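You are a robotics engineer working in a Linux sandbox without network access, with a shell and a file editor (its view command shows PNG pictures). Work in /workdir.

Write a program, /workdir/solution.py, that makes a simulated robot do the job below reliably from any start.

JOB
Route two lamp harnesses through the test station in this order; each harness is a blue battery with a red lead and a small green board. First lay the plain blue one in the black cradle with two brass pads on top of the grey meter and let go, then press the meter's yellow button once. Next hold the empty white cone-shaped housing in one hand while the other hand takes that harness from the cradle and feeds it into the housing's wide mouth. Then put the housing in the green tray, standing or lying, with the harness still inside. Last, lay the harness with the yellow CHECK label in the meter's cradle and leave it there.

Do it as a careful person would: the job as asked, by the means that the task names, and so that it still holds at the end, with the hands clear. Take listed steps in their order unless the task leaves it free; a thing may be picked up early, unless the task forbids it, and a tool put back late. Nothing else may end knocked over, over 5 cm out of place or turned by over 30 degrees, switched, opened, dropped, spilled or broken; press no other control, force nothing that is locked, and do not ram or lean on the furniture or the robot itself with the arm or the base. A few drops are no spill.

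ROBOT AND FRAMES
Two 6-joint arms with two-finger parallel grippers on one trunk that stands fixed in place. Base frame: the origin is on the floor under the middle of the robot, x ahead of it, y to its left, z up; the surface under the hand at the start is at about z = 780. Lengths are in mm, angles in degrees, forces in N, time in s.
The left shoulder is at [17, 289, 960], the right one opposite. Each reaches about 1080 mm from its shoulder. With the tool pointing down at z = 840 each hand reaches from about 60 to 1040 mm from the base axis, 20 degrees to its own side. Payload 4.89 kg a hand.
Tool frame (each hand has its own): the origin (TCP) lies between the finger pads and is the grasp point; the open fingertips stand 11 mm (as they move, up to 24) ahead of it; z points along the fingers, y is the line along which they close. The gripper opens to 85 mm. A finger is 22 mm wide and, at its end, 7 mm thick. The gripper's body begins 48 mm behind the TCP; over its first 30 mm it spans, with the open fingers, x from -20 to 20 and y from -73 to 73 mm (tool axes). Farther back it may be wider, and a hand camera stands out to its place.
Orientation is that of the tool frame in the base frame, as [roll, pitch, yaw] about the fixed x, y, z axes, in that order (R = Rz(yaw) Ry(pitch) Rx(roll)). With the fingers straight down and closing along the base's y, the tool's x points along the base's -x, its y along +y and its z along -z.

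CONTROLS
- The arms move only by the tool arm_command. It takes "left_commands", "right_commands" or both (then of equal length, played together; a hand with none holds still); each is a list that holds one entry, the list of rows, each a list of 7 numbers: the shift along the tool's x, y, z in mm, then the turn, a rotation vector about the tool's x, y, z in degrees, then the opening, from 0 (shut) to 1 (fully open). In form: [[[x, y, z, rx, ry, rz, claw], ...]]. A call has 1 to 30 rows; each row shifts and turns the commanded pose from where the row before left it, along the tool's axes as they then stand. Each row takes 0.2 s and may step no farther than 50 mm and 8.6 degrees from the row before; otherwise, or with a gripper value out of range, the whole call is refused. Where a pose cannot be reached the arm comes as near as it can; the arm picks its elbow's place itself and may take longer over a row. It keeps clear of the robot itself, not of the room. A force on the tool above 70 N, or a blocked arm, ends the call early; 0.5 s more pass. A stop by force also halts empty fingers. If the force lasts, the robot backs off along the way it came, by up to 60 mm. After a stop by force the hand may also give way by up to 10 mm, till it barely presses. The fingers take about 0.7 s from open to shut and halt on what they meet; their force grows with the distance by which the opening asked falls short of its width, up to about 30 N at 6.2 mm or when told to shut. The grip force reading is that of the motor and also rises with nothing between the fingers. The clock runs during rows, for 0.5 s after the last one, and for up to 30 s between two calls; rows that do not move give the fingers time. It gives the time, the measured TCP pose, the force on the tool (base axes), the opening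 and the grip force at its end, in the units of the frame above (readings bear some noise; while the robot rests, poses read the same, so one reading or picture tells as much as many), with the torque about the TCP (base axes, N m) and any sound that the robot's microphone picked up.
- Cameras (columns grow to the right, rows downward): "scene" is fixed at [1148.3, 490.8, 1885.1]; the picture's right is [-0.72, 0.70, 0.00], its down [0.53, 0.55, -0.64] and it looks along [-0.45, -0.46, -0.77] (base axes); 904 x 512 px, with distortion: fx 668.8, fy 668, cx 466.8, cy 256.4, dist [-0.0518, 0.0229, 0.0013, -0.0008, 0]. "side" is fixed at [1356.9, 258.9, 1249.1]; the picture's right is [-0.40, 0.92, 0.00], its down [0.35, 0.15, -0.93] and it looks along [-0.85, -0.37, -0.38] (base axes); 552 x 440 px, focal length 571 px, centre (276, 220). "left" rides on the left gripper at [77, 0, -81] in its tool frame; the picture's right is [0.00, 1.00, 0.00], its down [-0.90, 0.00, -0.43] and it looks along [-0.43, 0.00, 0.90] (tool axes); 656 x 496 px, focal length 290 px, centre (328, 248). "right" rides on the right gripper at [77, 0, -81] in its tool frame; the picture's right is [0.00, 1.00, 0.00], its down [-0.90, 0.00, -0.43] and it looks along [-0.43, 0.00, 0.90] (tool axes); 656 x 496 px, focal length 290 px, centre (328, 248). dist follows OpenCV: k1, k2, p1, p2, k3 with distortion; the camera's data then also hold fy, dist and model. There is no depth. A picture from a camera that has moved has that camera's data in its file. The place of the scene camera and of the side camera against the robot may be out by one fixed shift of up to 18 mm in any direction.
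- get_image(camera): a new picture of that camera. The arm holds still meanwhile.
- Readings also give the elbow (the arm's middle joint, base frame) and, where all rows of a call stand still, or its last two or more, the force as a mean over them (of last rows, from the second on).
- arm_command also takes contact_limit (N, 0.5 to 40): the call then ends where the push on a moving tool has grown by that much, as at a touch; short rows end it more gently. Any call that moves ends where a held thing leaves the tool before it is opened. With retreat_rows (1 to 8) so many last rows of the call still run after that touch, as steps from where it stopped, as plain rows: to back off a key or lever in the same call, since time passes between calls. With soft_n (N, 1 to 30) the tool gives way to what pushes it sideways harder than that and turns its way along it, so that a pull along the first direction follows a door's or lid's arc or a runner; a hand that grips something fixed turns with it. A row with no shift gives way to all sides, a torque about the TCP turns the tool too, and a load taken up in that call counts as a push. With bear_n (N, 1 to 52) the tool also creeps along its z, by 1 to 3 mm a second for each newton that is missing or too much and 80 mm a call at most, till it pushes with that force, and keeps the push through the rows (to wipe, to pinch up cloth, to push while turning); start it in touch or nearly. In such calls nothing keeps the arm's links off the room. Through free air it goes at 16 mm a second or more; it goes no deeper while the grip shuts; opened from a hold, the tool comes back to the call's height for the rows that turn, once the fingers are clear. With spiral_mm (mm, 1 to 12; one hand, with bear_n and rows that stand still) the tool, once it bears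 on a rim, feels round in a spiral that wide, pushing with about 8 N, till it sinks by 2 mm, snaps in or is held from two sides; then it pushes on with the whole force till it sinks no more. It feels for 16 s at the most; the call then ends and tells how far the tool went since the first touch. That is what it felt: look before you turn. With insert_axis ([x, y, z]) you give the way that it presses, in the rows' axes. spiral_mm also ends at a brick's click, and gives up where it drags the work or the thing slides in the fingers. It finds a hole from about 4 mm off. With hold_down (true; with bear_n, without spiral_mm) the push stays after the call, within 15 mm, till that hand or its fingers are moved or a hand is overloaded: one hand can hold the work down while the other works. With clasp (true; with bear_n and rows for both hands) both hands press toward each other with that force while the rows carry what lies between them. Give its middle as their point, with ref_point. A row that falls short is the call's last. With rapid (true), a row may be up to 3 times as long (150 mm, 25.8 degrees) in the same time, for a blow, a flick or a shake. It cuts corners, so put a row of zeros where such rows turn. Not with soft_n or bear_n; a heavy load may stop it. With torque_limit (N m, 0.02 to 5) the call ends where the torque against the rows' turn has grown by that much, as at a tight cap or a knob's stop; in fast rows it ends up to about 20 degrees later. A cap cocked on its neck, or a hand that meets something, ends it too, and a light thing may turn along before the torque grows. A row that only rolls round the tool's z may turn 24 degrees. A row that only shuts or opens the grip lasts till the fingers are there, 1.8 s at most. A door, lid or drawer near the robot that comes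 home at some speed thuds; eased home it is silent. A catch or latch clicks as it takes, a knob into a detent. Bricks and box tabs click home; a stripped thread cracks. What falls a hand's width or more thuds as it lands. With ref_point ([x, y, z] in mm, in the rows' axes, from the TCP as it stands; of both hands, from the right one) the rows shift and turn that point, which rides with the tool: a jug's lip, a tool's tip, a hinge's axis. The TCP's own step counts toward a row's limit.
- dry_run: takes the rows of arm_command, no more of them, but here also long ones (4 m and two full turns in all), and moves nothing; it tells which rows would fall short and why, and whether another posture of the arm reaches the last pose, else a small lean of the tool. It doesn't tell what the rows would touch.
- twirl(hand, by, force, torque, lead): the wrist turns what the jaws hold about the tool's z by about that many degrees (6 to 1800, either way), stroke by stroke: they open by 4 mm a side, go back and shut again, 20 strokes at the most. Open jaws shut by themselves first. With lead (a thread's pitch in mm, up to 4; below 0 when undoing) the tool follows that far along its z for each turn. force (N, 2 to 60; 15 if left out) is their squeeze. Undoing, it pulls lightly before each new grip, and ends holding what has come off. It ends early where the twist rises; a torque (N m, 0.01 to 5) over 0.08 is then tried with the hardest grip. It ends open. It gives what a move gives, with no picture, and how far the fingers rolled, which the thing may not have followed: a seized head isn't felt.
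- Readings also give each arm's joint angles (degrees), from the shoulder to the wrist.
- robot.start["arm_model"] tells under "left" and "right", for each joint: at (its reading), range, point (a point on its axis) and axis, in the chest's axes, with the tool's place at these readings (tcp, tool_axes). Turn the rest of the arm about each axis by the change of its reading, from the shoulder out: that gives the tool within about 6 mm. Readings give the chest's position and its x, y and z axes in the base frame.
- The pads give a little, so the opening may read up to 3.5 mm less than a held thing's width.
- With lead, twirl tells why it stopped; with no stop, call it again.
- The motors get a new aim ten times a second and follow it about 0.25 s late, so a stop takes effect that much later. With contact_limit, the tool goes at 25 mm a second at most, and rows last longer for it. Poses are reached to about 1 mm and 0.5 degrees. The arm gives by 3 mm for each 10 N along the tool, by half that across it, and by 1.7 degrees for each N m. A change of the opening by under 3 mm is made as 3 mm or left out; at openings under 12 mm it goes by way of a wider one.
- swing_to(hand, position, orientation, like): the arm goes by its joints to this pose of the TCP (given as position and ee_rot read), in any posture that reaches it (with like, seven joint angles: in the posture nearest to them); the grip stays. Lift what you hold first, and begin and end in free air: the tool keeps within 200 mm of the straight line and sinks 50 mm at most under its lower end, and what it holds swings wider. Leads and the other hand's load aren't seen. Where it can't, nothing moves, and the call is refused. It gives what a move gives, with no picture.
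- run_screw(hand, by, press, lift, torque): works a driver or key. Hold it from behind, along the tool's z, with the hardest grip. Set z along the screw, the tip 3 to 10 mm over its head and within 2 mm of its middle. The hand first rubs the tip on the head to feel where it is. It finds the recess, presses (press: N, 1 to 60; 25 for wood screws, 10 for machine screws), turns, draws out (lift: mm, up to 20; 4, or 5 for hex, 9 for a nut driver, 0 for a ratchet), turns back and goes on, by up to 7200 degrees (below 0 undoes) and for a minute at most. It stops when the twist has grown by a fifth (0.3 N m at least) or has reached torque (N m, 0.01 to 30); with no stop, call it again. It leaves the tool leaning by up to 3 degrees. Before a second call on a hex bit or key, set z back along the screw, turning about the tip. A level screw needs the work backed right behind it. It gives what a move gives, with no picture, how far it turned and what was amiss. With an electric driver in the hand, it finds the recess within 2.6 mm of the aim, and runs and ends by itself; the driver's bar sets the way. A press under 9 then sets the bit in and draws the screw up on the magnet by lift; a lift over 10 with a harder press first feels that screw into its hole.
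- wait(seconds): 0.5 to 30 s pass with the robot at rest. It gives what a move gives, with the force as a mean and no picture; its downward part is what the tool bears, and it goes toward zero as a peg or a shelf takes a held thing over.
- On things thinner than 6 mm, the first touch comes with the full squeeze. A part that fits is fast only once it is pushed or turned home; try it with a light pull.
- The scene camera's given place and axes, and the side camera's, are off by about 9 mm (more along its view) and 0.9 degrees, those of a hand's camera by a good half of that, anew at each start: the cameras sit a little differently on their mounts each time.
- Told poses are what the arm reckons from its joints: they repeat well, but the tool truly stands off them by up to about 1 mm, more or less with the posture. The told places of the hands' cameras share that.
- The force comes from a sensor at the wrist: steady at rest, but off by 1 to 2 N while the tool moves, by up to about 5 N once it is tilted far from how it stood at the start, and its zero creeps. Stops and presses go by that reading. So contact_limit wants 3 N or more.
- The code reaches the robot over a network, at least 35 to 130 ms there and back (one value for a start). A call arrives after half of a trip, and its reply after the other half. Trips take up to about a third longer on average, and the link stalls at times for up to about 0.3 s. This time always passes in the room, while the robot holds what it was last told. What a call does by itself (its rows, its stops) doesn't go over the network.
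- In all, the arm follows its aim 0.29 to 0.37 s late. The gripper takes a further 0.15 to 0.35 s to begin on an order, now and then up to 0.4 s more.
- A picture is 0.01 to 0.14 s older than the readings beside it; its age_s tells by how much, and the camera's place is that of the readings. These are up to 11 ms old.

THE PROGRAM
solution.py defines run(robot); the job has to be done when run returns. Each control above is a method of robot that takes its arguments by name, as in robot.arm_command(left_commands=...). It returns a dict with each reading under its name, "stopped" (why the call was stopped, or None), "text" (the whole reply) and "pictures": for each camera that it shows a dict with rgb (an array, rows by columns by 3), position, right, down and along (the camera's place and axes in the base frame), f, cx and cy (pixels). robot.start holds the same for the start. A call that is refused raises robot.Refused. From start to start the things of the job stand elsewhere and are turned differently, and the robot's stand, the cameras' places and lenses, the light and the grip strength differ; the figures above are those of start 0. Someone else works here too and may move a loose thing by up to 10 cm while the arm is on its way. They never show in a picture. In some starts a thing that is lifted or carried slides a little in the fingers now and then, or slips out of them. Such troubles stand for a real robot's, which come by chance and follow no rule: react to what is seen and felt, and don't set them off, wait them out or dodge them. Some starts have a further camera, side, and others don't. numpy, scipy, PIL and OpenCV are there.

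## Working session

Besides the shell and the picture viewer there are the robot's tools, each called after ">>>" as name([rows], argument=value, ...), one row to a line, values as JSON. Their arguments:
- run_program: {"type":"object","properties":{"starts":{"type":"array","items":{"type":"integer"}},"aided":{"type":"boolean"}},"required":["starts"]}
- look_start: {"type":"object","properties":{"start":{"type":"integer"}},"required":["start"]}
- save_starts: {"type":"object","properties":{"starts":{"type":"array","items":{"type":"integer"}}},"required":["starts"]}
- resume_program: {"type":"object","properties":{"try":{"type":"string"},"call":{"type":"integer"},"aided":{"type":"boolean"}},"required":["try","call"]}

Start 0 reads:
time_s: 0.0
left_position: [547.9, 117.4, 1073.9]
left_ee_rot: [-180.0, -0.1, 180.0]
left_force: [0.0, 0.0, 0.0]
left_moment: [0.0, 0.0, 0.0]
left_finger_gap: 85.1
left_grip_force: 0.1
left_joint angles: [18.3, 9.7, 0.0, 89.6, 99.2, 89.9, 18.2]
left_elbow: [125.9, 391.1, 1379.1]
right_position: [622.5, -266.2, 1087.7]
right_ee_rot: [-180.0, 0.0, 180.0]
right_force: [0.0, 0.0, 0.0]
right_moment: [0.0, 0.0, 0.0]
right_finger_gap: 85.1
right_grip_force: 0.1
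right_joint angles: [2.0, 10.6, 0.0, 86.4, 97.1, 90.0, 2.0]
right_elbow: [138.2, -410.1, 1378.0]
chest position: [-0.0, -0.1, 960.0]
chest axes: [[1.0, -0.0002, 0.0], [0.0002, 1.0, 0.0], [0.0, 0.0, 1.0]]
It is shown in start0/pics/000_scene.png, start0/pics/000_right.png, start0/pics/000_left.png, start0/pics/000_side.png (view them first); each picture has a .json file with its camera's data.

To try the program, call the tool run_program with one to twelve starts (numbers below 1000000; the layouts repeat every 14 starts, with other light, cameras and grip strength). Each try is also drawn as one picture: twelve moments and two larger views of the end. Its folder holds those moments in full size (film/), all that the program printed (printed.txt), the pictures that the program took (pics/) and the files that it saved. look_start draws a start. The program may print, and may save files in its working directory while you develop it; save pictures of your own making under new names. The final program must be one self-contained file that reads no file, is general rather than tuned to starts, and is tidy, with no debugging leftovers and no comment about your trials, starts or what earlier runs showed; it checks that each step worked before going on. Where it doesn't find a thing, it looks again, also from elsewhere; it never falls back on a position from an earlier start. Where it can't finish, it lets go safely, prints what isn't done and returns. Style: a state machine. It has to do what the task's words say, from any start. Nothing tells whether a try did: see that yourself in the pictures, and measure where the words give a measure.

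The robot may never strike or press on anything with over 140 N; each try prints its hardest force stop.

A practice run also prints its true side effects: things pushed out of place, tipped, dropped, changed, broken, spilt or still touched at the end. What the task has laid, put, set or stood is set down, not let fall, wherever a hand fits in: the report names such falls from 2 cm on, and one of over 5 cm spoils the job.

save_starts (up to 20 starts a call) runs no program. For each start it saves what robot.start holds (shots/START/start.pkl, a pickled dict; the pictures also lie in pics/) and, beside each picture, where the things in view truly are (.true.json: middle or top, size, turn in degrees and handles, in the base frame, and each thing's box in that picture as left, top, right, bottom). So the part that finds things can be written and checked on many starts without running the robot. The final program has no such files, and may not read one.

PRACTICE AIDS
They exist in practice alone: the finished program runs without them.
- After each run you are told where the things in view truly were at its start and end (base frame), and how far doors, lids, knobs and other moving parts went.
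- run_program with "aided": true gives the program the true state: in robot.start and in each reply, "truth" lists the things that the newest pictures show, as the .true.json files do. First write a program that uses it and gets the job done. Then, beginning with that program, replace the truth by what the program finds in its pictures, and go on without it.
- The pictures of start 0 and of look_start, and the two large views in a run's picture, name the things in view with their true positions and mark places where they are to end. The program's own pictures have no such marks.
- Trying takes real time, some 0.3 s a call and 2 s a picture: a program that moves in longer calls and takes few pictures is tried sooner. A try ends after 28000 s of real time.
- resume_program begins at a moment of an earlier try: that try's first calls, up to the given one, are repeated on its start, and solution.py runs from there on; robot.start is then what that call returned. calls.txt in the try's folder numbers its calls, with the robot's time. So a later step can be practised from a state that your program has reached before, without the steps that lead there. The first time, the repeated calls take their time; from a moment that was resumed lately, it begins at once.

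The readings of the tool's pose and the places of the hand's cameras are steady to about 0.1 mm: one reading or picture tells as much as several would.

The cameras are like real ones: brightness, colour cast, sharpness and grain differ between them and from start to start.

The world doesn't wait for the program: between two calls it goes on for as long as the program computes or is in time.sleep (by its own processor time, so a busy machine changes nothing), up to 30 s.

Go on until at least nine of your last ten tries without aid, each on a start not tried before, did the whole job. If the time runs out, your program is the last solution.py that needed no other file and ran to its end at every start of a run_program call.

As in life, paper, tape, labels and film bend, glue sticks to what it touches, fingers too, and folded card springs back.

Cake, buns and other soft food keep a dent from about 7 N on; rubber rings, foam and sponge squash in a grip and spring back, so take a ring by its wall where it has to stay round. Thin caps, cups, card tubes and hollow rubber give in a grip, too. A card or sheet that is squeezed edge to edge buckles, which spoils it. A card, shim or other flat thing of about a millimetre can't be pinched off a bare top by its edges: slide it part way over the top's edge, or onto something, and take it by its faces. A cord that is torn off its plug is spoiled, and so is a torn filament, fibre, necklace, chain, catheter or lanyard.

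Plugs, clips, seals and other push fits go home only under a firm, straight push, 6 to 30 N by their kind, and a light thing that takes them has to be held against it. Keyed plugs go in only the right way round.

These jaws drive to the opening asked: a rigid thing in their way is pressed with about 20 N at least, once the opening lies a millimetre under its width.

```bash
cd /workdir; ls -laR . | head -50; for f in start0/pics/*.json; do echo $f; cat $f; echo; done; nproc; free -g; python3 -c "import cv2, numpy, scipy; print(cv2.__version__, numpy.__version__, scipy.__version__)"; pip list 2>/dev/null
```

```text
.:
total 16
drwxr-xr-x  4 agent agent 4096 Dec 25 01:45 .
drwxr-xr-x 22 root  root  4096 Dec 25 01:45 ..
drwxr-xr-x  2 agent agent 4096 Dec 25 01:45 pics
drwxr-xr-x  3 agent agent 4096 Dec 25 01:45 start0

./pics:
total 8
drwxr-xr-x 2 agent agent 4096 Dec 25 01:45 .
drwxr-xr-x 4 agent agent 4096 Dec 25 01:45 ..

./start0:
total 12
drwxr-xr-x 3 agent agent 4096 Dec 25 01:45 .
drwxr-xr-x 4 agent agent 4096 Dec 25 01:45 ..
drwxr-xr-x 2 agent agent 4096 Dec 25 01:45 pics

./start0/pics:
total 1720
drwxr-xr-x 2 agent agent   4096 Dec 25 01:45 .
drwxr-xr-x 3 agent agent   4096 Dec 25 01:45 ..
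-rw-r--r-- 1 agent agent    193 Jan  1  1970 000_left.json
-rw-r--r-- 1 agent agent 391203 Jan  1  1970 000_left.png
-rw-r--r-- 1 agent agent    194 Jan  1  1970 000_right.json
-rw-r--r-- 1 agent agent 385293 Jan  1  1970 000_right.png
-rw-r--r-- 1 agent agent    275 Jan  1  1970 000_scene.json
-rw-r--r-- 1 agent agent 612091 Jan  1  1970 000_scene.png
-rw-r--r-- 1 agent agent    195 Jan  1  1970 000_side.json
-rw-r--r-- 1 agent agent 336946 Jan  1  1970 000_side.png
start0/pics/000_left.json
{"position": [470.3, 117.1, 1156.0], "right": [0.0006, 1.0, 0.0004], "down": [0.9028, -0.0007, 0.4301], "along": [0.4301, 0.0001, -0.9028], "f": 289.6, "cx": 328.0, "cy": 248.0, "age_s": 0.044}
start0/pics/000_right.json
{"position": [545.2, -265.9, 1170.1], "right": [-0.0007, 1.0, 0.0007], "down": [0.9022, 0.0003, 0.4312], "along": [0.4312, 0.0009, -0.9022], "f": 289.6, "cx": 328.0, "cy": 248.0, "age_s": 0.034}
start0/pics/000_scene.json
{"position": [1148.3, 490.8, 1885.1], "right": [-0.7177, 0.6963, 0.0], "down": [0.533, 0.5493, -0.6436], "along": [-0.4481, -0.4619, -0.7654], "f": 668.8, "cx": 466.8, "cy": 256.4, "fy": 668.0, "dist": [-0.0518, 0.0229, 0.0013, -0.0008, 0], "model": "radial", "age_s": 0.028}
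start0/pics/000_side.json
{"position": [1356.9, 258.9, 1249.1], "right": [-0.395, 0.9187, 0.0], "down": [0.3464, 0.1489, -0.9262], "along": [-0.8509, -0.3658, -0.377], "f": 571.2, "cx": 276.0, "cy": 220.0, "age_s": 0.046}
2
               total        used        free      shared  buff/cache   available
Mem:               3           0           3           0           0           3
Swap:              0           0           0
4.12.0 2.3.5 1.16.1
```

View /workdir/start0/pics/000_scene.png

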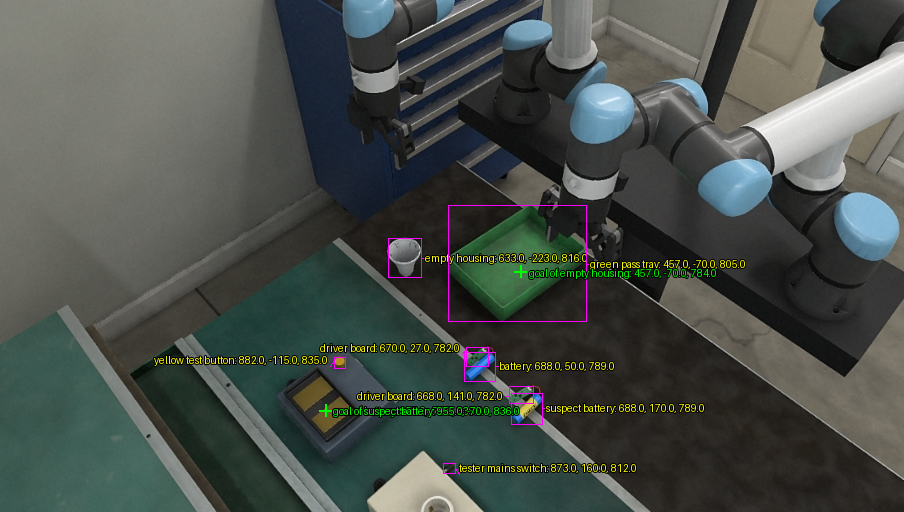

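View /workdir/start0/pics/000_right.png

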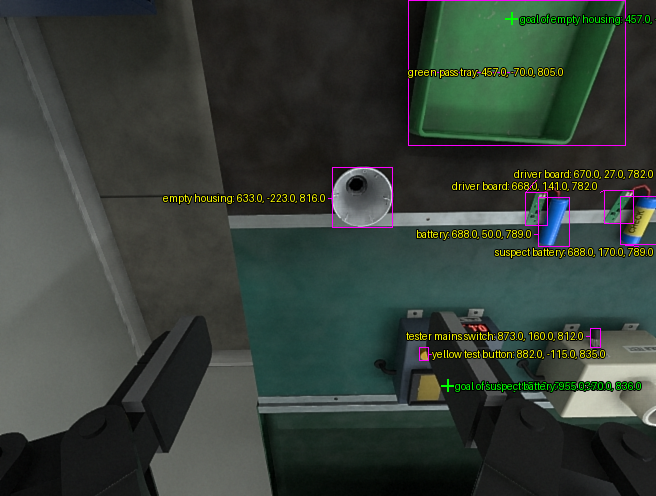

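View /workdir/start0/pics/000_left.png

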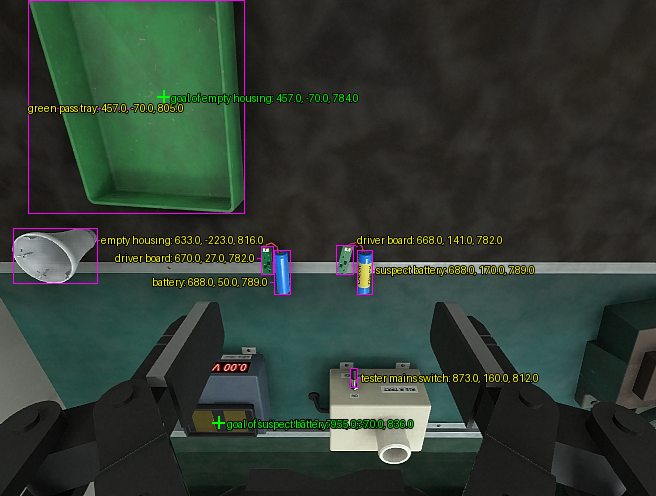

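View /workdir/start0/pics/000_side.png

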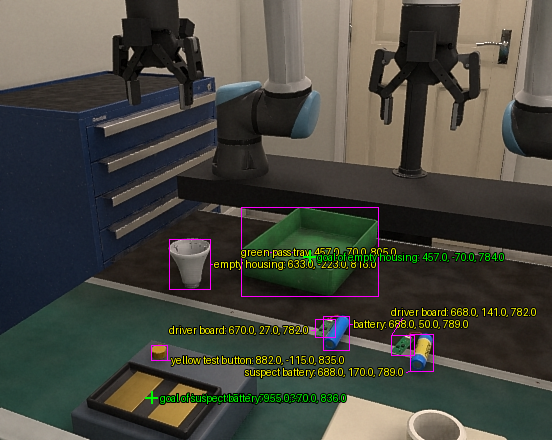

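>>> save_starts(starts=[0,1,2,3,4,5,6,7,8,9,10,11,12,13])

```text
shots/0: start.pkl, pics/000_scene.true.json, pics/000_right.true.json, pics/000_left.true.json, pics/000_side.true.json
shots/1: start.pkl, pics/000_scene.true.json, pics/000_right.true.json, pics/000_left.true.json, pics/000_side.true.json
shots/2: start.pkl, pics/000_scene.true.json, pics/000_right.true.json, pics/000_left.true.json, pics/000_side.true.json
shots/3: start.pkl, pics/000_scene.true.json, pics/000_right.true.json, pics/000_left.true.json, pics/000_side.true.json
shots/4: start.pkl, pics/000_scene.true.json, pics/000_right.true.json, pics/000_left.true.json, pics/000_side.true.json
shots/5: start.pkl, pics/000_scene.true.json, pics/000_right.true.json, pics/000_left.true.json, pics/000_side.true.json
shots/6: start.pkl, pics/000_scene.true.json, pics/000_right.true.json, pics/000_left.true.json, pics/000_side.true.json
shots/7: start.pkl, pics/000_scene.true.json, pics/000_right.true.json, pics/000_left.true.json, pics/000_side.true.json
shots/8: start.pkl, pics/000_scene.true.json, pics/000_right.true.json, pics/000_left.true.json, pics/000_side.true.json
shots/9: start.pkl, pics/000_scene.true.json, pics/000_right.true.json, pics/000_left.true.json, pics/000_side.true.json
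shots/10: start.pkl, pics/000_scene.true.json, pics/000_right.true.json, pics/000_left.true.json, pics/000_side.true.json
shots/11: start.pkl, pics/000_scene.true.json, pics/000_right.true.json, pics/000_left.true.json, pics/000_side.true.json
shots/12: start.pkl, pics/000_scene.true.json, pics/000_right.true.json, pics/000_left.true.json, pics/000_side.true.json
shots/13: start.pkl, pics/000_scene.true.json, pics/000_right.true.json, pics/000_left.true.json, pics/000_side.true.json
```

```bash
cd /workdir; ls shots/0/pics; cat shots/0/pics/000_scene.true.json; echo; python3 -c "
import pickle, numpy as np
s=pickle.load(open('shots/0/start.pkl','rb'))
for k,v in s.items():
    if k=='pictures':
        for c,p in v.items(): print(c,{a:(b if a!='rgb' else b.shape) for a,b in p.items()})
    else: print(k,':',v)
"
```

```text
000_left.json
000_left.png
000_left.true.json
000_right.json
000_right.png
000_right.true.json
000_scene.json
000_scene.png
000_scene.true.json
000_side.json
000_side.png
000_side.true.json
{"time_s": 0.0, "things": [{"name": "battery", "centre": [688.0, 50.0, 789.0], "size": [18.0, 18.0, 65.0], "yaw": -90.0, "tilt": 90, "foot_top_z": [780.0, 799.0], "box": [464, 352, 495, 381]}, {"name": "meter cradle", "top": [955.0, -70.0, 836.0], "size": [116.0, 66.0], "yaw": -90.0}, {"name": "yellow test button", "centre": [882.0, -115.0, 835.0], "moves": "slides", "axis": [0.0, 0.0, -1.0], "now": -0.0, "shut_open": [0.0, 4.0], "box": [334, 357, 345, 368]}, {"name": "empty housing", "centre": [633.0, -223.0, 816.0], "size": [67.0, 67.0, 72.0], "yaw": 130.0, "tilt": 0, "foot_top_z": [780.0, 852.0], "box": [388, 238, 421, 277]}, {"name": "green pass tray", "top": [457.0, -70.0, 784.0], "size": [158.0, 228.0], "yaw": -94.0}, {"name": "suspect battery", "centre": [688.0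, 170.0, 789.0], "size": [18.0, 18.0, 65.0], "yaw": -90.0, "tilt": 90, "foot_top_z": [780.0, 799.0], "box": [511, 393, 542, 424]}, {"name": "driver board", "centre": [668.0, 141.0, 782.0], "moves": "turns", "axis": [0.97, -0.22, -0.11], "pivot": [652.0, 145.0, 785.0], "now": -0.0, "shut_open": [0.0, 170.0], "box": [509, 386, 533, 403]}, {"name": "driver board", "centre": [670.0, 27.0, 782.0], "moves": "turns", "axis": [0.97, -0.22, -0.11], "pivot": [653.0, 28.0, 785.0], "now": -0.0, "shut_open": [0.0, 170.0], "box": [466, 347, 488, 366]}, {"name": "green pass tray", "centre": [457.0, -70.0, 805.0], "size": [170.0, 240.0, 50.0], "yaw": -94.0, "tilt": 0, "foot_top_z": [780.0, 830.0], "box": [448, 205, 586, 321]}, {"name": "tester mains switch", "centre": [873.0, 160.0, 812.0], "handles": [[868.0, 160.0, 810.0]], "moves": "turns", "axis": [0.0, 1.0, 0.0], "pivot": [890.0, 160.0, 820.0], "now": -24.0, "shut_open": [-24.0, 24.0], "box": [443, 463, 455, 473]}]}
stopped : None
text : time_s: 0.0
left_position: [547.9, 117.4, 1073.9]
left_ee_rot: [-180.0, -0.1, 180.0]
left_force: [0.0, 0.0, 0.0]
left_moment: [0.0, 0.0, 0.0]
left_finger_gap: 85.1
left_grip_force: 0.1
left_joint angles: [18.3, 9.7, 0.0, 89.6, 99.2, 89.9, 18.2]
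left_elbow: [125.9, 391.1, 1379.1]
right_position: [622.5, -266.2, 1087.7]
right_ee_rot: [-180.0, 0.0, 180.0]
right_force: [0.0, 0.0, 0.0]
right_moment: [0.0, 0.0, 0.0]
right_finger_gap: 85.1
right_grip_force: 0.1
right_joint angles: [2.0, 10.6, 0.0, 86.4, 97.1, 90.0, 2.0]
right_elbow: [138.2, -410.1, 1378.0]
chest position: [-0.0, -0.1, 960.0]
chest axes: [[1.0, -0.0002, 0.0], [0.0002, 1.0, 0.0], [0.0, 0.0, 1.0]]
time_s : 0.0
left_position : [547.9, 117.4, 1073.9]
left_ee_rot : [-180.0, -0.1, 180.0]
left_force : [0.0, 0.0, 0.0]
left_moment : [0.0, 0.0, 0.0]
left_finger_gap : 85.1
left_grip_force : 0.1
left_joint angles : [18.3, 9.7, 0.0, 89.6, 99.2, 89.9, 18.2]
left_elbow : [125.9, 391.1, 1379.1]
right_position : [622.5, -266.2, 1087.7]
right_ee_rot : [-180.0, 0.0, 180.0]
right_force : [0.0, 0.0, 0.0]
right_moment : [0.0, 0.0, 0.0]
right_finger_gap : 85.1
right_grip_force : 0.1
right_joint angles : [2.0, 10.6, 0.0, 86.4, 97.1, 90.0, 2.0]
right_elbow : [138.2, -410.1, 1378.0]
chest position : [-0.0, -0.1, 960.0]
chest axes : [[1.0, -0.0002, 0.0], [0.0002, 1.0, 0.0], [0.0, 0.0, 1.0]]
scene {'position': array([1148.3,  490.8, 1885.1]), 'right': array([-0.7177,  0.6963,  0.    ]), 'down': array([ 0.533 ,  0.5493, -0.6436]), 'along': array([-0.4481, -0.4619, -0.7654]), 'f': 668.8, 'cx': 466.8, 'cy': 256.4, 'fy': 668.0, 'dist': array([-0.0518,  0.0229,  0.0013, -0.0008,  0.    ]), 'model': 'radial', 'age_s': 0.028, 'rgb': (512, 904, 3)}
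right {'position': array([ 545.2, -265.9, 1170.1]), 'right': array([-7.e-04,  1.e+00,  7.e-04]), 'down': array([9.022e-01, 3.000e-04, 4.312e-01]), 'along': array([ 4.312e-01,  9.000e-04, -9.022e-01]), 'f': 289.6, 'cx': 328.0, 'cy': 248.0, 'age_s': 0.034, 'rgb': (496, 656, 3)}
left {'position': array([ 470.3,  117.1, 1156. ]), 'right': array([6.e-04, 1.e+00, 4.e-04]), 'down': array([ 9.028e-01, -7.000e-04,  4.301e-01]), 'along': array([ 4.301e-01,  1.000e-04, -9.028e-01]), 'f': 289.6, 'cx': 328.0, 'cy': 248.0, 'age_s': 0.044, 'rgb': (496, 656, 3)}
side {'position': array([1356.9,  258.9, 1249.1]), 'right': array([-0.395 ,  0.9187,  0.    ]), 'down': array([ 0.3464,  0.1489, -0.9262]), 'along': array([-0.8509, -0.3658, -0.377 ]), 'f': 571.2, 'cx': 276.0, 'cy': 220.0, 'age_s': 0.046, 'rgb': (440, 552, 3)}
arm_model : {'left': {'at': [18.28, 9.68, 0.0, 89.57, 99.21, 89.94, 18.24], 'range': [[-170.0, 170.0], [-95.0, 112.0], [0.0, 0.0], [2.0, 164.0], [-66.0, 273.0], [-170.0, 170.0], [-175.0, 175.0]], 'point': [[60.0, 420.0, 0.0], [16.7, 289.0, 0.0], [16.7, 289.0, 0.0], [125.6, 390.9, 419.0], [493.0, 269.6, 356.0], [453.2, 149.0, 356.0], [548.0, 117.6, 255.9]], 'axis': [[0.0, 0.0, -1.0], [0.3137, 0.9495, 0.0], [0.0, 0.0, 0.0], [0.3137, 0.9495, 0.0], [-0.3137, -0.9495, 0.0], [0.9495, -0.3137, -0.0007], [0.001, 0.0007, 1.0]], 'slides': [False, False, False, False, False, False, False], 'tcp': [547.9, 117.5, 113.8], 'tool_axes': [[-1.0, 0.0006, 0.001], [0.0006, 1.0, -0.0007], [-0.001, -0.0007, -1.0]]}, 'right': {'at': [2.03, 10.62, 0.0, 86.41, 97.06, 90.01, 1.99], 'range': [[-170.0, 170.0], [-95.0, 112.0], [0.0, 0.0], [2.0, 164.0], [-66.0, 273.0], [-170.0, 170.0], [-175.0, 175.0]], 'point': [[60.0, -420.0, 0.0], [55.1, -282.1, 0.0], [55.1, -282.1, 0.0], [138.0, -410.2, 417.7], [526.8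, -396.5, 369.8], [522.4, -269.6, 369.8], [622.3, -266.0, 269.8]], 'axis': [[0.0, 0.0, 1.0], [-0.0354, 0.9994, 0.0], [0.0, 0.0, 0.0], [-0.0354, 0.9994, 0.0], [0.0354, -0.9994, 0.0], [-0.9994, -0.0354, -0.0005], [0.0005, -0.0002, -1.0]], 'slides': [False, False, False, False, False, False, False], 'tcp': [622.4, -266.1, 127.8], 'tool_axes': [[-1.0, -0.0006, -0.0005], [-0.0006, 1.0, -0.0002], [0.0005, -0.0002, -1.0]]}}
```

```bash
cd /workdir; cat > show_truth.py <<'E'
import json,glob,pickle,sys
for n in map(int,sys.argv[1:]):
    s=pickle.load(open(f'shots/{n}/start.pkl','rb'))
    print('=== start',n, 'L',s['left_position'],s['left_ee_rot'],'R',s['right_position'],s['right_ee_rot'],'chest',s['chest position'], s['chest axes'][0], {c:(p['rgb'].shape[:2],p['f']) for c,p in s['pictures'].items()})
    seen={}
    for f in sorted(glob.glob(f'shots/{n}/pics/*.true.json')):
        for t in json.load(open(f))['things']:
            k=(t['name'],tuple(t.get('centre',t.get('top'))))
            seen[k]=t
    for k,t in sorted(seen.items()):
        print('  ',{a:b for a,b in t.items() if a not in('box','moves','shut_open','handles')})
E
python3 show_truth.py 0 1 2 3 4 5 6 7 8 9 10 11 12 13 | sed "s/'//g; s/\.0\b//g"
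```

```text
=== start 0 L [547.9, 117.4, 1073.9] [-180, -0.1, 180] R [622.5, -266.2, 1087.7] [-180, 0, 180] chest [-0, -0.1, 960] [1, -0.0002, 0] {scene: ((512, 904), 668.8), right: ((496, 656), 289.6), left: ((496, 656), 289.6), side: ((440, 552), 571.2)}
   {name: battery, centre: [688, 50, 789], size: [18, 18, 65], yaw: -90, tilt: 90, foot_top_z: [780, 799]}
   {name: driver board, centre: [668, 141, 782], axis: [0.97, -0.22, -0.11], pivot: [652, 145, 785], now: -0}
   {name: driver board, centre: [670, 27, 782], axis: [0.97, -0.22, -0.11], pivot: [653, 28, 785], now: -0}
   {name: empty housing, centre: [633, -223, 816], size: [67, 67, 72], yaw: 130, tilt: 0, foot_top_z: [780, 852]}
   {name: green pass tray, top: [457, -70, 784], size: [158, 228], yaw: -94}
   {name: green pass tray, centre: [457, -70, 805], size: [170, 240, 50], yaw: -94, tilt: 0, foot_top_z: [780, 830]}
   {name: meter cradle, top: [955, -70, 836], size: [116, 66], yaw: -90}
   {name: suspect battery, centre: [688, 170, 789], size: [18, 18, 65], yaw: -90, tilt: 90, foot_top_z: [780, 799]}
   {name: tester mains switch, centre: [873, 160, 812], axis: [0, 1, 0], pivot: [890, 160, 820], now: -24}
   {name: yellow test button, centre: [882, -115, 835], axis: [0, 0, -1], now: -0}
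=== start 1 L [595.2, 296, 1102.7] [180, 0, 180] R [518.8, -212.3, 1091.8] [-179.9, 0, -180] chest [0.1, 0.1, 960.1] [1, -0.0002, 0] {scene: ((512, 904), 507.4), right: ((496, 656), 289.6), left: ((496, 656), 289.6), side: ((440, 552), 584.2)}
   {name: battery, centre: [738, 100, 789], size: [18, 18, 65], yaw: -90, tilt: 90, foot_top_z: [780, 799]}
   {name: driver board, centre: [718, 191, 782], axis: [0.97, -0.22, -0.11], pivot: [702, 195, 785], now: -0}
   {name: driver board, centre: [720, 77, 782], axis: [0.97, -0.22, -0.11], pivot: [703, 78, 785], now: -0}
   {name: empty housing, centre: [685, 31, 816], size: [67, 67, 72], yaw: -144, tilt: 0, foot_top_z: [780, 852]}
   {name: green pass tray, top: [446, -196, 784], size: [158, 228], yaw: -13}
   {name: green pass tray, centre: [446, -196, 805], size: [170, 240, 50], yaw: -13, tilt: 0, foot_top_z: [780, 830]}
   {name: meter cradle, top: [1005, -20, 836], size: [116, 66], yaw: -90}
   {name: suspect battery, centre: [738, 220, 789], size: [18, 18, 65], yaw: -90, tilt: 90, foot_top_z: [780, 799]}
   {name: tester mains switch, centre: [923, 210, 812], axis: [0, 1, 0], pivot: [940, 210, 820], now: -24}
   {name: yellow test button, centre: [932, -65, 835], axis: [0, 0, -1], now: -0}
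=== start 2 L [530.6, 181.1, 1138.6] [180, 0, 180] R [638.5, -300.7, 1107.9] [-180, 0, -180] chest [-0, -0, 960] [1, -0.0002, 0] {scene: ((512, 904), 627.1), right: ((496, 656), 289.6), left: ((496, 656), 289.6), side: ((440, 552), 604.4)}
   {name: battery, centre: [738, 100, 789], size: [18, 18, 65], yaw: -90, tilt: 90, foot_top_z: [780, 799]}
   {name: driver board, centre: [718, 191, 782], axis: [0.97, -0.22, -0.11], pivot: [702, 195, 785], now: -0}
   {name: driver board, centre: [720, 77, 782], axis: [0.97, -0.22, -0.11], pivot: [703, 78, 785], now: -0}
   {name: empty housing, centre: [811, -79, 816], size: [67, 67, 72], yaw: -180, tilt: 0, foot_top_z: [780, 852]}
   {name: green pass tray, top: [518, -40, 784], size: [158, 228], yaw: 41}
   {name: green pass tray, centre: [518, -40, 805], size: [170, 240, 50], yaw: 41, tilt: 0, foot_top_z: [780, 830]}
   {name: meter cradle, top: [1005, -20, 836], size: [116, 66], yaw: -90}
   {name: suspect battery, centre: [738, 220, 789], size: [18, 18, 65], yaw: -90, tilt: 90, foot_top_z: [780, 799]}
   {name: yellow test button, centre: [932, -65, 835], axis: [0, 0, -1], now: -0}
=== start 3 L [575.2, 215.2, 1083.7] [180, 0, 180] R [514.5, -222.2, 1131.7] [179.9, 0, 179.8] chest [0.1, -0.1, 960.1] [1, -0.0002, 0] {scene: ((512, 904), 559.4), right: ((496, 656), 289.6), left: ((496, 656), 289.6), side: ((440, 552), 604.4)}
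   {name: battery, centre: [688, 50, 789], size: [18, 18, 65], yaw: -90, tilt: 90, foot_top_z: [780, 799]}
   {name: driver board, centre: [668, 141, 782], axis: [0.97, -0.22, -0.11], pivot: [652, 145, 785], now: -0}
   {name: driver board, centre: [670, 27, 782], axis: [0.97, -0.22, -0.11], pivot: [653, 28, 785], now: -0}
   {name: empty housing, centre: [573, 48, 816], size: [67, 67, 72], yaw: 49, tilt: 0, foot_top_z: [780, 852]}
   {name: green pass tray, top: [527, -320, 784], size: [158, 228], yaw: 89}
   {name: green pass tray, centre: [527, -320, 805], size: [170, 240, 50], yaw: 89, tilt: 0, foot_top_z: [780, 830]}
   {name: meter cradle, top: [955, -70, 836], size: [116, 66], yaw: -90}
   {name: suspect battery, centre: [688, 170, 789], size: [18, 18, 65], yaw: -90, tilt: 90, foot_top_z: [780, 799]}
   {name: tester mains switch, centre: [873, 160, 812], axis: [0, 1, 0], pivot: [890, 160, 820], now: -24}
   {name: yellow test button, centre: [882, -115, 835], axis: [0, 0, -1], now: -0}
=== start 4 L [603.4, 220.5, 1104.7] [180, 0, -180] R [564.1, -297, 1113.5] [180, 0, -180] chest [0, -0.1, 960] [1, -0.0002, 0] {scene: ((512, 904), 557.1), right: ((496, 656), 289.6), left: ((496, 656), 289.6), side: ((440, 552), 555.9)}
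   {name: battery, centre: [738, 150, 789], size: [18, 18, 65], yaw: -90, tilt: 90, foot_top_z: [780, 799]}
   {name: driver board, centre: [718, 241, 782], axis: [0.97, -0.22, -0.11], pivot: [702, 245, 785], now: -0}
   {name: driver board, centre: [720, 127, 782], axis: [0.97, -0.22, -0.11], pivot: [703, 128, 785], now: -0}
   {name: empty housing, centre: [761, -229, 816], size: [67, 67, 72], yaw: -5, tilt: 0, foot_top_z: [780, 852]}
   {name: green pass tray, top: [447, -159, 784], size: [158, 228], yaw: -179}
   {name: green pass tray, centre: [447, -159, 805], size: [170, 240, 50], yaw: -179, tilt: 0, foot_top_z: [780, 830]}
   {name: meter cradle, top: [1005, 30, 836], size: [116, 66], yaw: -90}
   {name: suspect battery, centre: [738, 270, 789], size: [18, 18, 65], yaw: -90, tilt: 90, foot_top_z: [780, 799]}
   {name: tester mains switch, centre: [923, 260, 812], axis: [0, 1, 0], pivot: [940, 260, 820], now: -24}
   {name: yellow test button, centre: [932, -15, 835], axis: [0, 0, -1], now: -0}
=== start 5 L [514.8, 220.4, 1080.2] [-180, -0.1, 179.9] R [541.3, -144.7, 1155] [180, 0, -180] chest [0.1, 0.1, 960.1] [1, 0, 0] {scene: ((512, 904), 668.8), right: ((496, 656), 289.6), left: ((496, 656), 289.6), side: ((440, 552), 531.5)}
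   {name: battery, centre: [638, 150, 789], size: [18, 18, 65], yaw: -90, tilt: 90, foot_top_z: [780, 799]}
   {name: driver board, centre: [618, 241, 782], axis: [0.97, -0.22, -0.11], pivot: [602, 245, 785], now: -0}
   {name: driver board, centre: [620, 127, 782], axis: [0.97, -0.22, -0.11], pivot: [603, 128, 785], now: -0}
   {name: empty housing, centre: [717, 65, 816], size: [67, 67, 72], yaw: 163, tilt: 0, foot_top_z: [780, 852]}
   {name: green pass tray, top: [445, -184, 784], size: [158, 228], yaw: 44}
   {name: green pass tray, centre: [445, -184, 805], size: [170, 240, 50], yaw: 44, tilt: 0, foot_top_z: [780, 830]}
   {name: meter cradle, top: [905, 30, 836], size: [116, 66], yaw: -90}
   {name: sprung thread contact, centre: [900, 306, 871], axis: [0, -1, 0], now: -0}
   {name: suspect battery, centre: [638, 270, 789], size: [18, 18, 65], yaw: -90, tilt: 90, foot_top_z: [780, 799]}
   {name: tester mains switch, centre: [823, 260, 812], axis: [0, 1, 0], pivot: [840, 260, 820], now: -24}
   {name: yellow test button, centre: [832, -15, 835], axis: [0, 0, -1], now: -0}
=== start 6 L [507.4, 238.8, 1162.8] [-179.9, 0.1, 180] R [542, -140.5, 1111.7] [179.9, 0, -180] chest [0.1, -0.1, 959.9] [1, -0.0002, 0] {scene: ((512, 904), 552.2), right: ((496, 656), 289.6), left: ((496, 656), 289.6), side: ((440, 552), 528.1)}
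   {name: battery, centre: [688, 150, 789], size: [18, 18, 65], yaw: -90, tilt: 90, foot_top_z: [780, 799]}
   {name: driver board, centre: [668, 241, 782], axis: [0.97, -0.22, -0.11], pivot: [652, 245, 785], now: -0}
   {name: driver board, centre: [670, 127, 782], axis: [0.97, -0.22, -0.11], pivot: [653, 128, 785], now: -0}
   {name: empty housing, centre: [868, 182, 816], size: [67, 67, 72], yaw: 123, tilt: 0, foot_top_z: [780, 852]}
   {name: green pass tray, top: [743, -207, 784], size: [158, 228], yaw: -85}
   {name: green pass tray, centre: [743, -207, 805], size: [170, 240, 50], yaw: -85, tilt: 0, foot_top_z: [780, 830]}
   {name: meter cradle, top: [955, 30, 836], size: [116, 66], yaw: -90}
   {name: suspect battery, centre: [688, 270, 789], size: [18, 18, 65], yaw: -90, tilt: 90, foot_top_z: [780, 799]}
   {name: yellow test button, centre: [882, -15, 835], axis: [0, 0, -1], now: -0}
=== start 7 L [528.9, 185.3, 1112.8] [-180, 0.1, 180] R [623.8, -314.5, 1108.5] [180, 0, 180] chest [-0.1, -0.1, 960.1] [1, -0.0002, 0] {scene: ((512, 904), 549.9), right: ((496, 656), 289.6), left: ((496, 656), 289.6), side: ((440, 552), 604.4)}
   {name: battery, centre: [638, 100, 789], size: [18, 18, 65], yaw: -90, tilt: 90, foot_top_z: [780, 799]}
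   {name: driver board, centre: [618, 191, 782], axis: [0.97, -0.22, -0.11], pivot: [602, 195, 785], now: -0}
   {name: driver board, centre: [620, 77, 782], axis: [0.97, -0.22, -0.11], pivot: [603, 78, 785], now: -0}
   {name: empty housing, centre: [661, -186, 816], size: [67, 67, 72], yaw: -140, tilt: 0, foot_top_z: [780, 852]}
   {name: green pass tray, top: [416, -8, 784], size: [158, 228], yaw: 161}
   {name: green pass tray, centre: [416, -8, 805], size: [170, 240, 50], yaw: 161, tilt: 0, foot_top_z: [780, 830]}
   {name: meter cradle, top: [905, -20, 836], size: [116, 66], yaw: -90}
   {name: suspect battery, centre: [638, 220, 789], size: [18, 18, 65], yaw: -90, tilt: 90, foot_top_z: [780, 799]}
   {name: tester mains switch, centre: [823, 210, 812], axis: [0, 1, 0], pivot: [840, 210, 820], now: -24}
   {name: yellow test button, centre: [832, -65, 835], axis: [0, 0, -1], now: -0}
=== start 8 L [630.7, 262.5, 1085.8] [179.9, -0.1, 179.8] R [594.7, -242.2, 1104.8] [180, 0, 180] chest [0.1, 0, 960] [1, -0.0002, 0] {scene: ((512, 904), 636.6), right: ((496, 656), 289.6), left: ((496, 656), 289.6), side: ((440, 552), 578.3)}
   {name: battery, centre: [738, 100, 789], size: [18, 18, 65], yaw: -90, tilt: 90, foot_top_z: [780, 799]}
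   {name: driver board, centre: [718, 191, 782], axis: [0.97, -0.22, -0.11], pivot: [702, 195, 785], now: -0}
   {name: driver board, centre: [720, 77, 782], axis: [0.97, -0.22, -0.11], pivot: [703, 78, 785], now: -0}
   {name: empty housing, centre: [969, -158, 816], size: [67, 67, 72], yaw: 72, tilt: 0, foot_top_z: [780, 852]}
   {name: green pass tray, top: [504, -63, 784], size: [158, 228], yaw: 25}
   {name: green pass tray, centre: [504, -63, 805], size: [170, 240, 50], yaw: 25, tilt: 0, foot_top_z: [780, 830]}
   {name: meter cradle, top: [1005, -20, 836], size: [116, 66], yaw: -90}
   {name: suspect battery, centre: [738, 220, 789], size: [18, 18, 65], yaw: -90, tilt: 90, foot_top_z: [780, 799]}
   {name: tester mains switch, centre: [923, 210, 812], axis: [0, 1, 0], pivot: [940, 210, 820], now: -24}
   {name: yellow test button, centre: [932, -65, 835], axis: [0, 0, -1], now: -0}
=== start 9 L [489, 273.6, 1127.5] [180, -0.1, -180] R [539.6, -152.8, 1154.6] [-179.9, -0.1, -180] chest [-0.1, -0.1, 960] [1, 0, 0] {scene: ((512, 904), 631.1), right: ((496, 656), 289.6), left: ((496, 656), 289.6), side: ((440, 552), 528.2)}
   {name: battery, centre: [688, 150, 789], size: [18, 18, 65], yaw: -90, tilt: 90, foot_top_z: [780, 799]}
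   {name: driver board, centre: [668, 241, 782], axis: [0.97, -0.22, -0.11], pivot: [652, 245, 785], now: -0}
   {name: driver board, centre: [670, 127, 782], axis: [0.97, -0.22, -0.11], pivot: [653, 128, 785], now: -0}
   {name: empty housing, centre: [718, -59, 816], size: [67, 67, 72], yaw: 34, tilt: 0, foot_top_z: [780, 852]}
   {name: green pass tray, top: [409, -114, 784], size: [158, 228], yaw: 15}
   {name: green pass tray, centre: [409, -114, 805], size: [170, 240, 50], yaw: 15, tilt: 0, foot_top_z: [780, 830]}
   {name: meter cradle, top: [955, 30, 836], size: [116, 66], yaw: -90}
   {name: suspect battery, centre: [688, 270, 789], size: [18, 18, 65], yaw: -90, tilt: 90, foot_top_z: [780, 799]}
   {name: yellow test button, centre: [882, -15, 835], axis: [0, 0, -1], now: -0}
=== start 10 L [535.6, 164.6, 1171.4] [180, 0, 180] R [634.9, -454.4, 1113.5] [-180, 0.1, 179.9] chest [0.2, 0, 960.2] [1, -0.0002, 0] {scene: ((512, 904), 604.4), right: ((496, 656), 289.6), left: ((496, 656), 289.6), side: ((440, 552), 583.4)}
   {name: battery, centre: [638, 50, 789], size: [18, 18, 65], yaw: -90, tilt: 90, foot_top_z: [780, 799]}
   {name: driver board, centre: [618, 141, 782], axis: [0.97, -0.22, -0.11], pivot: [602, 145, 785], now: -0}
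   {name: driver board, centre: [620, 27, 782], axis: [0.97, -0.22, -0.11], pivot: [603, 28, 785], now: -0}
   {name: empty housing, centre: [770, -189, 816], size: [67, 67, 72], yaw: -76, tilt: 0, foot_top_z: [780, 852]}
   {name: green pass tray, top: [383, -284, 784], size: [158, 228], yaw: 25}
   {name: green pass tray, centre: [383, -284, 805], size: [170, 240, 50], yaw: 25, tilt: 0, foot_top_z: [780, 830]}
   {name: meter cradle, top: [905, -70, 836], size: [116, 66], yaw: -90}
   {name: suspect battery, centre: [638, 170, 789], size: [18, 18, 65], yaw: -90, tilt: 90, foot_top_z: [780, 799]}
   {name: yellow test button, centre: [832, -115, 835], axis: [0, 0, -1], now: -0}
=== start 11 L [645.9, 293.8, 1066.8] [-180, 0, 180] R [518.1, -213.6, 1137.4] [179.9, -0.1, 179.9] chest [-0.1, -0, 960.2] [1, -0.0002, 0] {scene: ((512, 904), 606.8), right: ((496, 656), 289.6), left: ((496, 656), 289.6), side: ((440, 552), 604.4)}
   {name: battery, centre: [688, 100, 789], size: [18, 18, 65], yaw: -90, tilt: 90, foot_top_z: [780, 799]}
   {name: driver board, centre: [668, 191, 782], axis: [0.97, -0.22, -0.11], pivot: [652, 195, 785], now: -0}
   {name: driver board, centre: [670, 77, 782], axis: [0.97, -0.22, -0.11], pivot: [653, 78, 785], now: -0}
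   {name: empty housing, centre: [807, 118, 816], size: [67, 67, 72], yaw: -25, tilt: 0, foot_top_z: [780, 852]}
   {name: green pass tray, top: [462, -122, 784], size: [158, 228], yaw: 118}
   {name: green pass tray, centre: [462, -122, 805], size: [170, 240, 50], yaw: 118, tilt: 0, foot_top_z: [780, 830]}
   {name: meter cradle, top: [955, -20, 836], size: [116, 66], yaw: -90}
   {name: press ram, centre: [826, 704, 1079], axis: [0, 0, -1], now: 0}
   {name: red air valve lever, centre: [955, 470, 885], axis: [0, 0, 1], pivot: [990, 470, 880], now: 0}
   {name: suspect battery, centre: [688, 220, 789], size: [18, 18, 65], yaw: -90, tilt: 90, foot_top_z: [780, 799]}
   {name: tester mains switch, centre: [873, 210, 812], axis: [0, 1, 0], pivot: [890, 210, 820], now: -24}
   {name: yellow test button, centre: [882, -65, 835], axis: [0, 0, -1], now: -0}
=== start 12 L [518.4, 212.7, 1157.8] [180, 0, -180] R [529.2, -185.1, 1172.9] [179.8, 0, 179.9] chest [-0.1, 0, 960.1] [1, 0, 0] {scene: ((512, 904), 518.4), right: ((496, 656), 289.6), left: ((496, 656), 289.6), side: ((440, 552), 596.8)}
   {name: battery, centre: [738, 100, 789], size: [18, 18, 65], yaw: -90, tilt: 90, foot_top_z: [780, 799]}
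   {name: driver board, centre: [718, 191, 782], axis: [0.97, -0.22, -0.11], pivot: [702, 195, 785], now: -0}
   {name: driver board, centre: [720, 77, 782], axis: [0.97, -0.22, -0.11], pivot: [703, 78, 785], now: -0}
   {name: empty housing, centre: [773, -18, 816], size: [67, 67, 72], yaw: -6, tilt: 0, foot_top_z: [780, 852]}
   {name: green pass tray, top: [475, -101, 784], size: [158, 228], yaw: 81}
   {name: green pass tray, centre: [475, -101, 805], size: [170, 240, 50], yaw: 81, tilt: 0, foot_top_z: [780, 830]}
   {name: meter cradle, top: [1005, -20, 836], size: [116, 66], yaw: -90}
   {name: suspect battery, centre: [738, 220, 789], size: [18, 18, 65], yaw: -90, tilt: 90, foot_top_z: [780, 799]}
   {name: yellow test button, centre: [932, -65, 835], axis: [0, 0, -1], now: -0}
=== start 13 L [642.3, 377.8, 1067.5] [179.9, -0.1, 179.9] R [507.5, -237.9, 1139.6] [180, 0, 180] chest [-0.1, 0.1, 959.9] [1, -0.0002, 0] {scene: ((512, 904), 591.9), right: ((496, 656), 289.6), left: ((496, 656), 289.6), side: ((440, 552), 524.7)}
   {name: battery, centre: [738, 100, 789], size: [18, 18, 65], yaw: -90, tilt: 90, foot_top_z: [780, 799]}
   {name: driver board, centre: [718, 191, 782], axis: [0.97, -0.22, -0.11], pivot: [702, 195, 785], now: -0}
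   {name: driver board, centre: [720, 77, 782], axis: [0.97, -0.22, -0.11], pivot: [703, 78, 785], now: -0}
   {name: empty housing, centre: [536, 42, 816], size: [67, 67, 72], yaw: -13, tilt: 0, foot_top_z: [780, 852]}
   {name: green pass tray, top: [645, -117, 784], size: [158, 228], yaw: -88}
   {name: green pass tray, centre: [645, -117, 805], size: [170, 240, 50], yaw: -88, tilt: 0, foot_top_z: [780, 830]}
   {name: meter cradle, top: [1005, -20, 836], size: [116, 66], yaw: -90}
   {name: press ram, centre: [876, 704, 1079], axis: [0, 0, -1], now: 0}
   {name: red air valve lever, centre: [1005, 470, 885], axis: [0, 0, 1], pivot: [1040, 470, 880], now: 0}
   {name: suspect battery, centre: [738, 220, 789], size: [18, 18, 65], yaw: -90, tilt: 90, foot_top_z: [780, 799]}
   {name: tester mains switch, centre: [923, 210, 812], axis: [0, 1, 0], pivot: [940, 210, 820], now: -24}
   {name: thin nylon block, centre: [806, 722, 840], size: [40, 30, 11], yaw: -78, tilt: 0, foot_top_z: [835, 846]}
   {name: yellow test button, centre: [932, -65, 835], axis: [0, 0, -1], now: -0}
```

```bash
cd /workdir; cat > sheet.py <<'E'
import sys,cv2,numpy as np
out=sys.argv[1]; cols=int(sys.argv[2]); sc=float(sys.argv[3])
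ims=[cv2.imread(f) for f in sys.argv[4:]]
ims=[cv2.resize(i,None,fx=sc,fy=sc,interpolation=cv2.INTER_AREA if sc<1 else cv2.INTER_CUBIC) for i in ims]
h=max(i.shape[0] for i in ims); w=max(i.shape[1] for i in ims)
rows=(len(ims)+cols-1)//cols
S=np.zeros((rows*h,cols*w,3),np.uint8)
for k,i in enumerate(ims):
    r,c=divmod(k,cols); S[r*h:r*h+i.shape[0],c*w:c*w+i.shape[1]]=i
    cv2.putText(S,sys.argv[4+k][-34:],(c*w+3,r*h+12),0,0.4,(0,255,255),1)
cv2.imwrite(out,S)
E
cat > crop.py <<'E'
import sys,cv2
f,x0,y0,x1,y1,s=sys.argv[1],*map(float,sys.argv[2:7])
out=sys.argv[7] if len(sys.argv)>7 else '/workdir/v/crop.png'
i=cv2.imread(f)[int(y0):int(y1),int(x0):int(x1)]
cv2.imwrite(out,cv2.resize(i,None,fx=s,fy=s,interpolation=cv2.INTER_CUBIC))
E
mkdir -p v
python3 sheet.py v/a.png 3 0.66 $(for i in 0 1 2 3 4 5 6 7 8 9 10 11 12 13; do echo shots/$i/pics/000_scene.png; done)
python3 sheet.py v/b.png 4 0.7 $(for i in 0 1 2 3 4 5 6 7 8 9 10 11 12 13; do echo shots/$i/pics/000_left.png; done)
```

```text
(no output)
```

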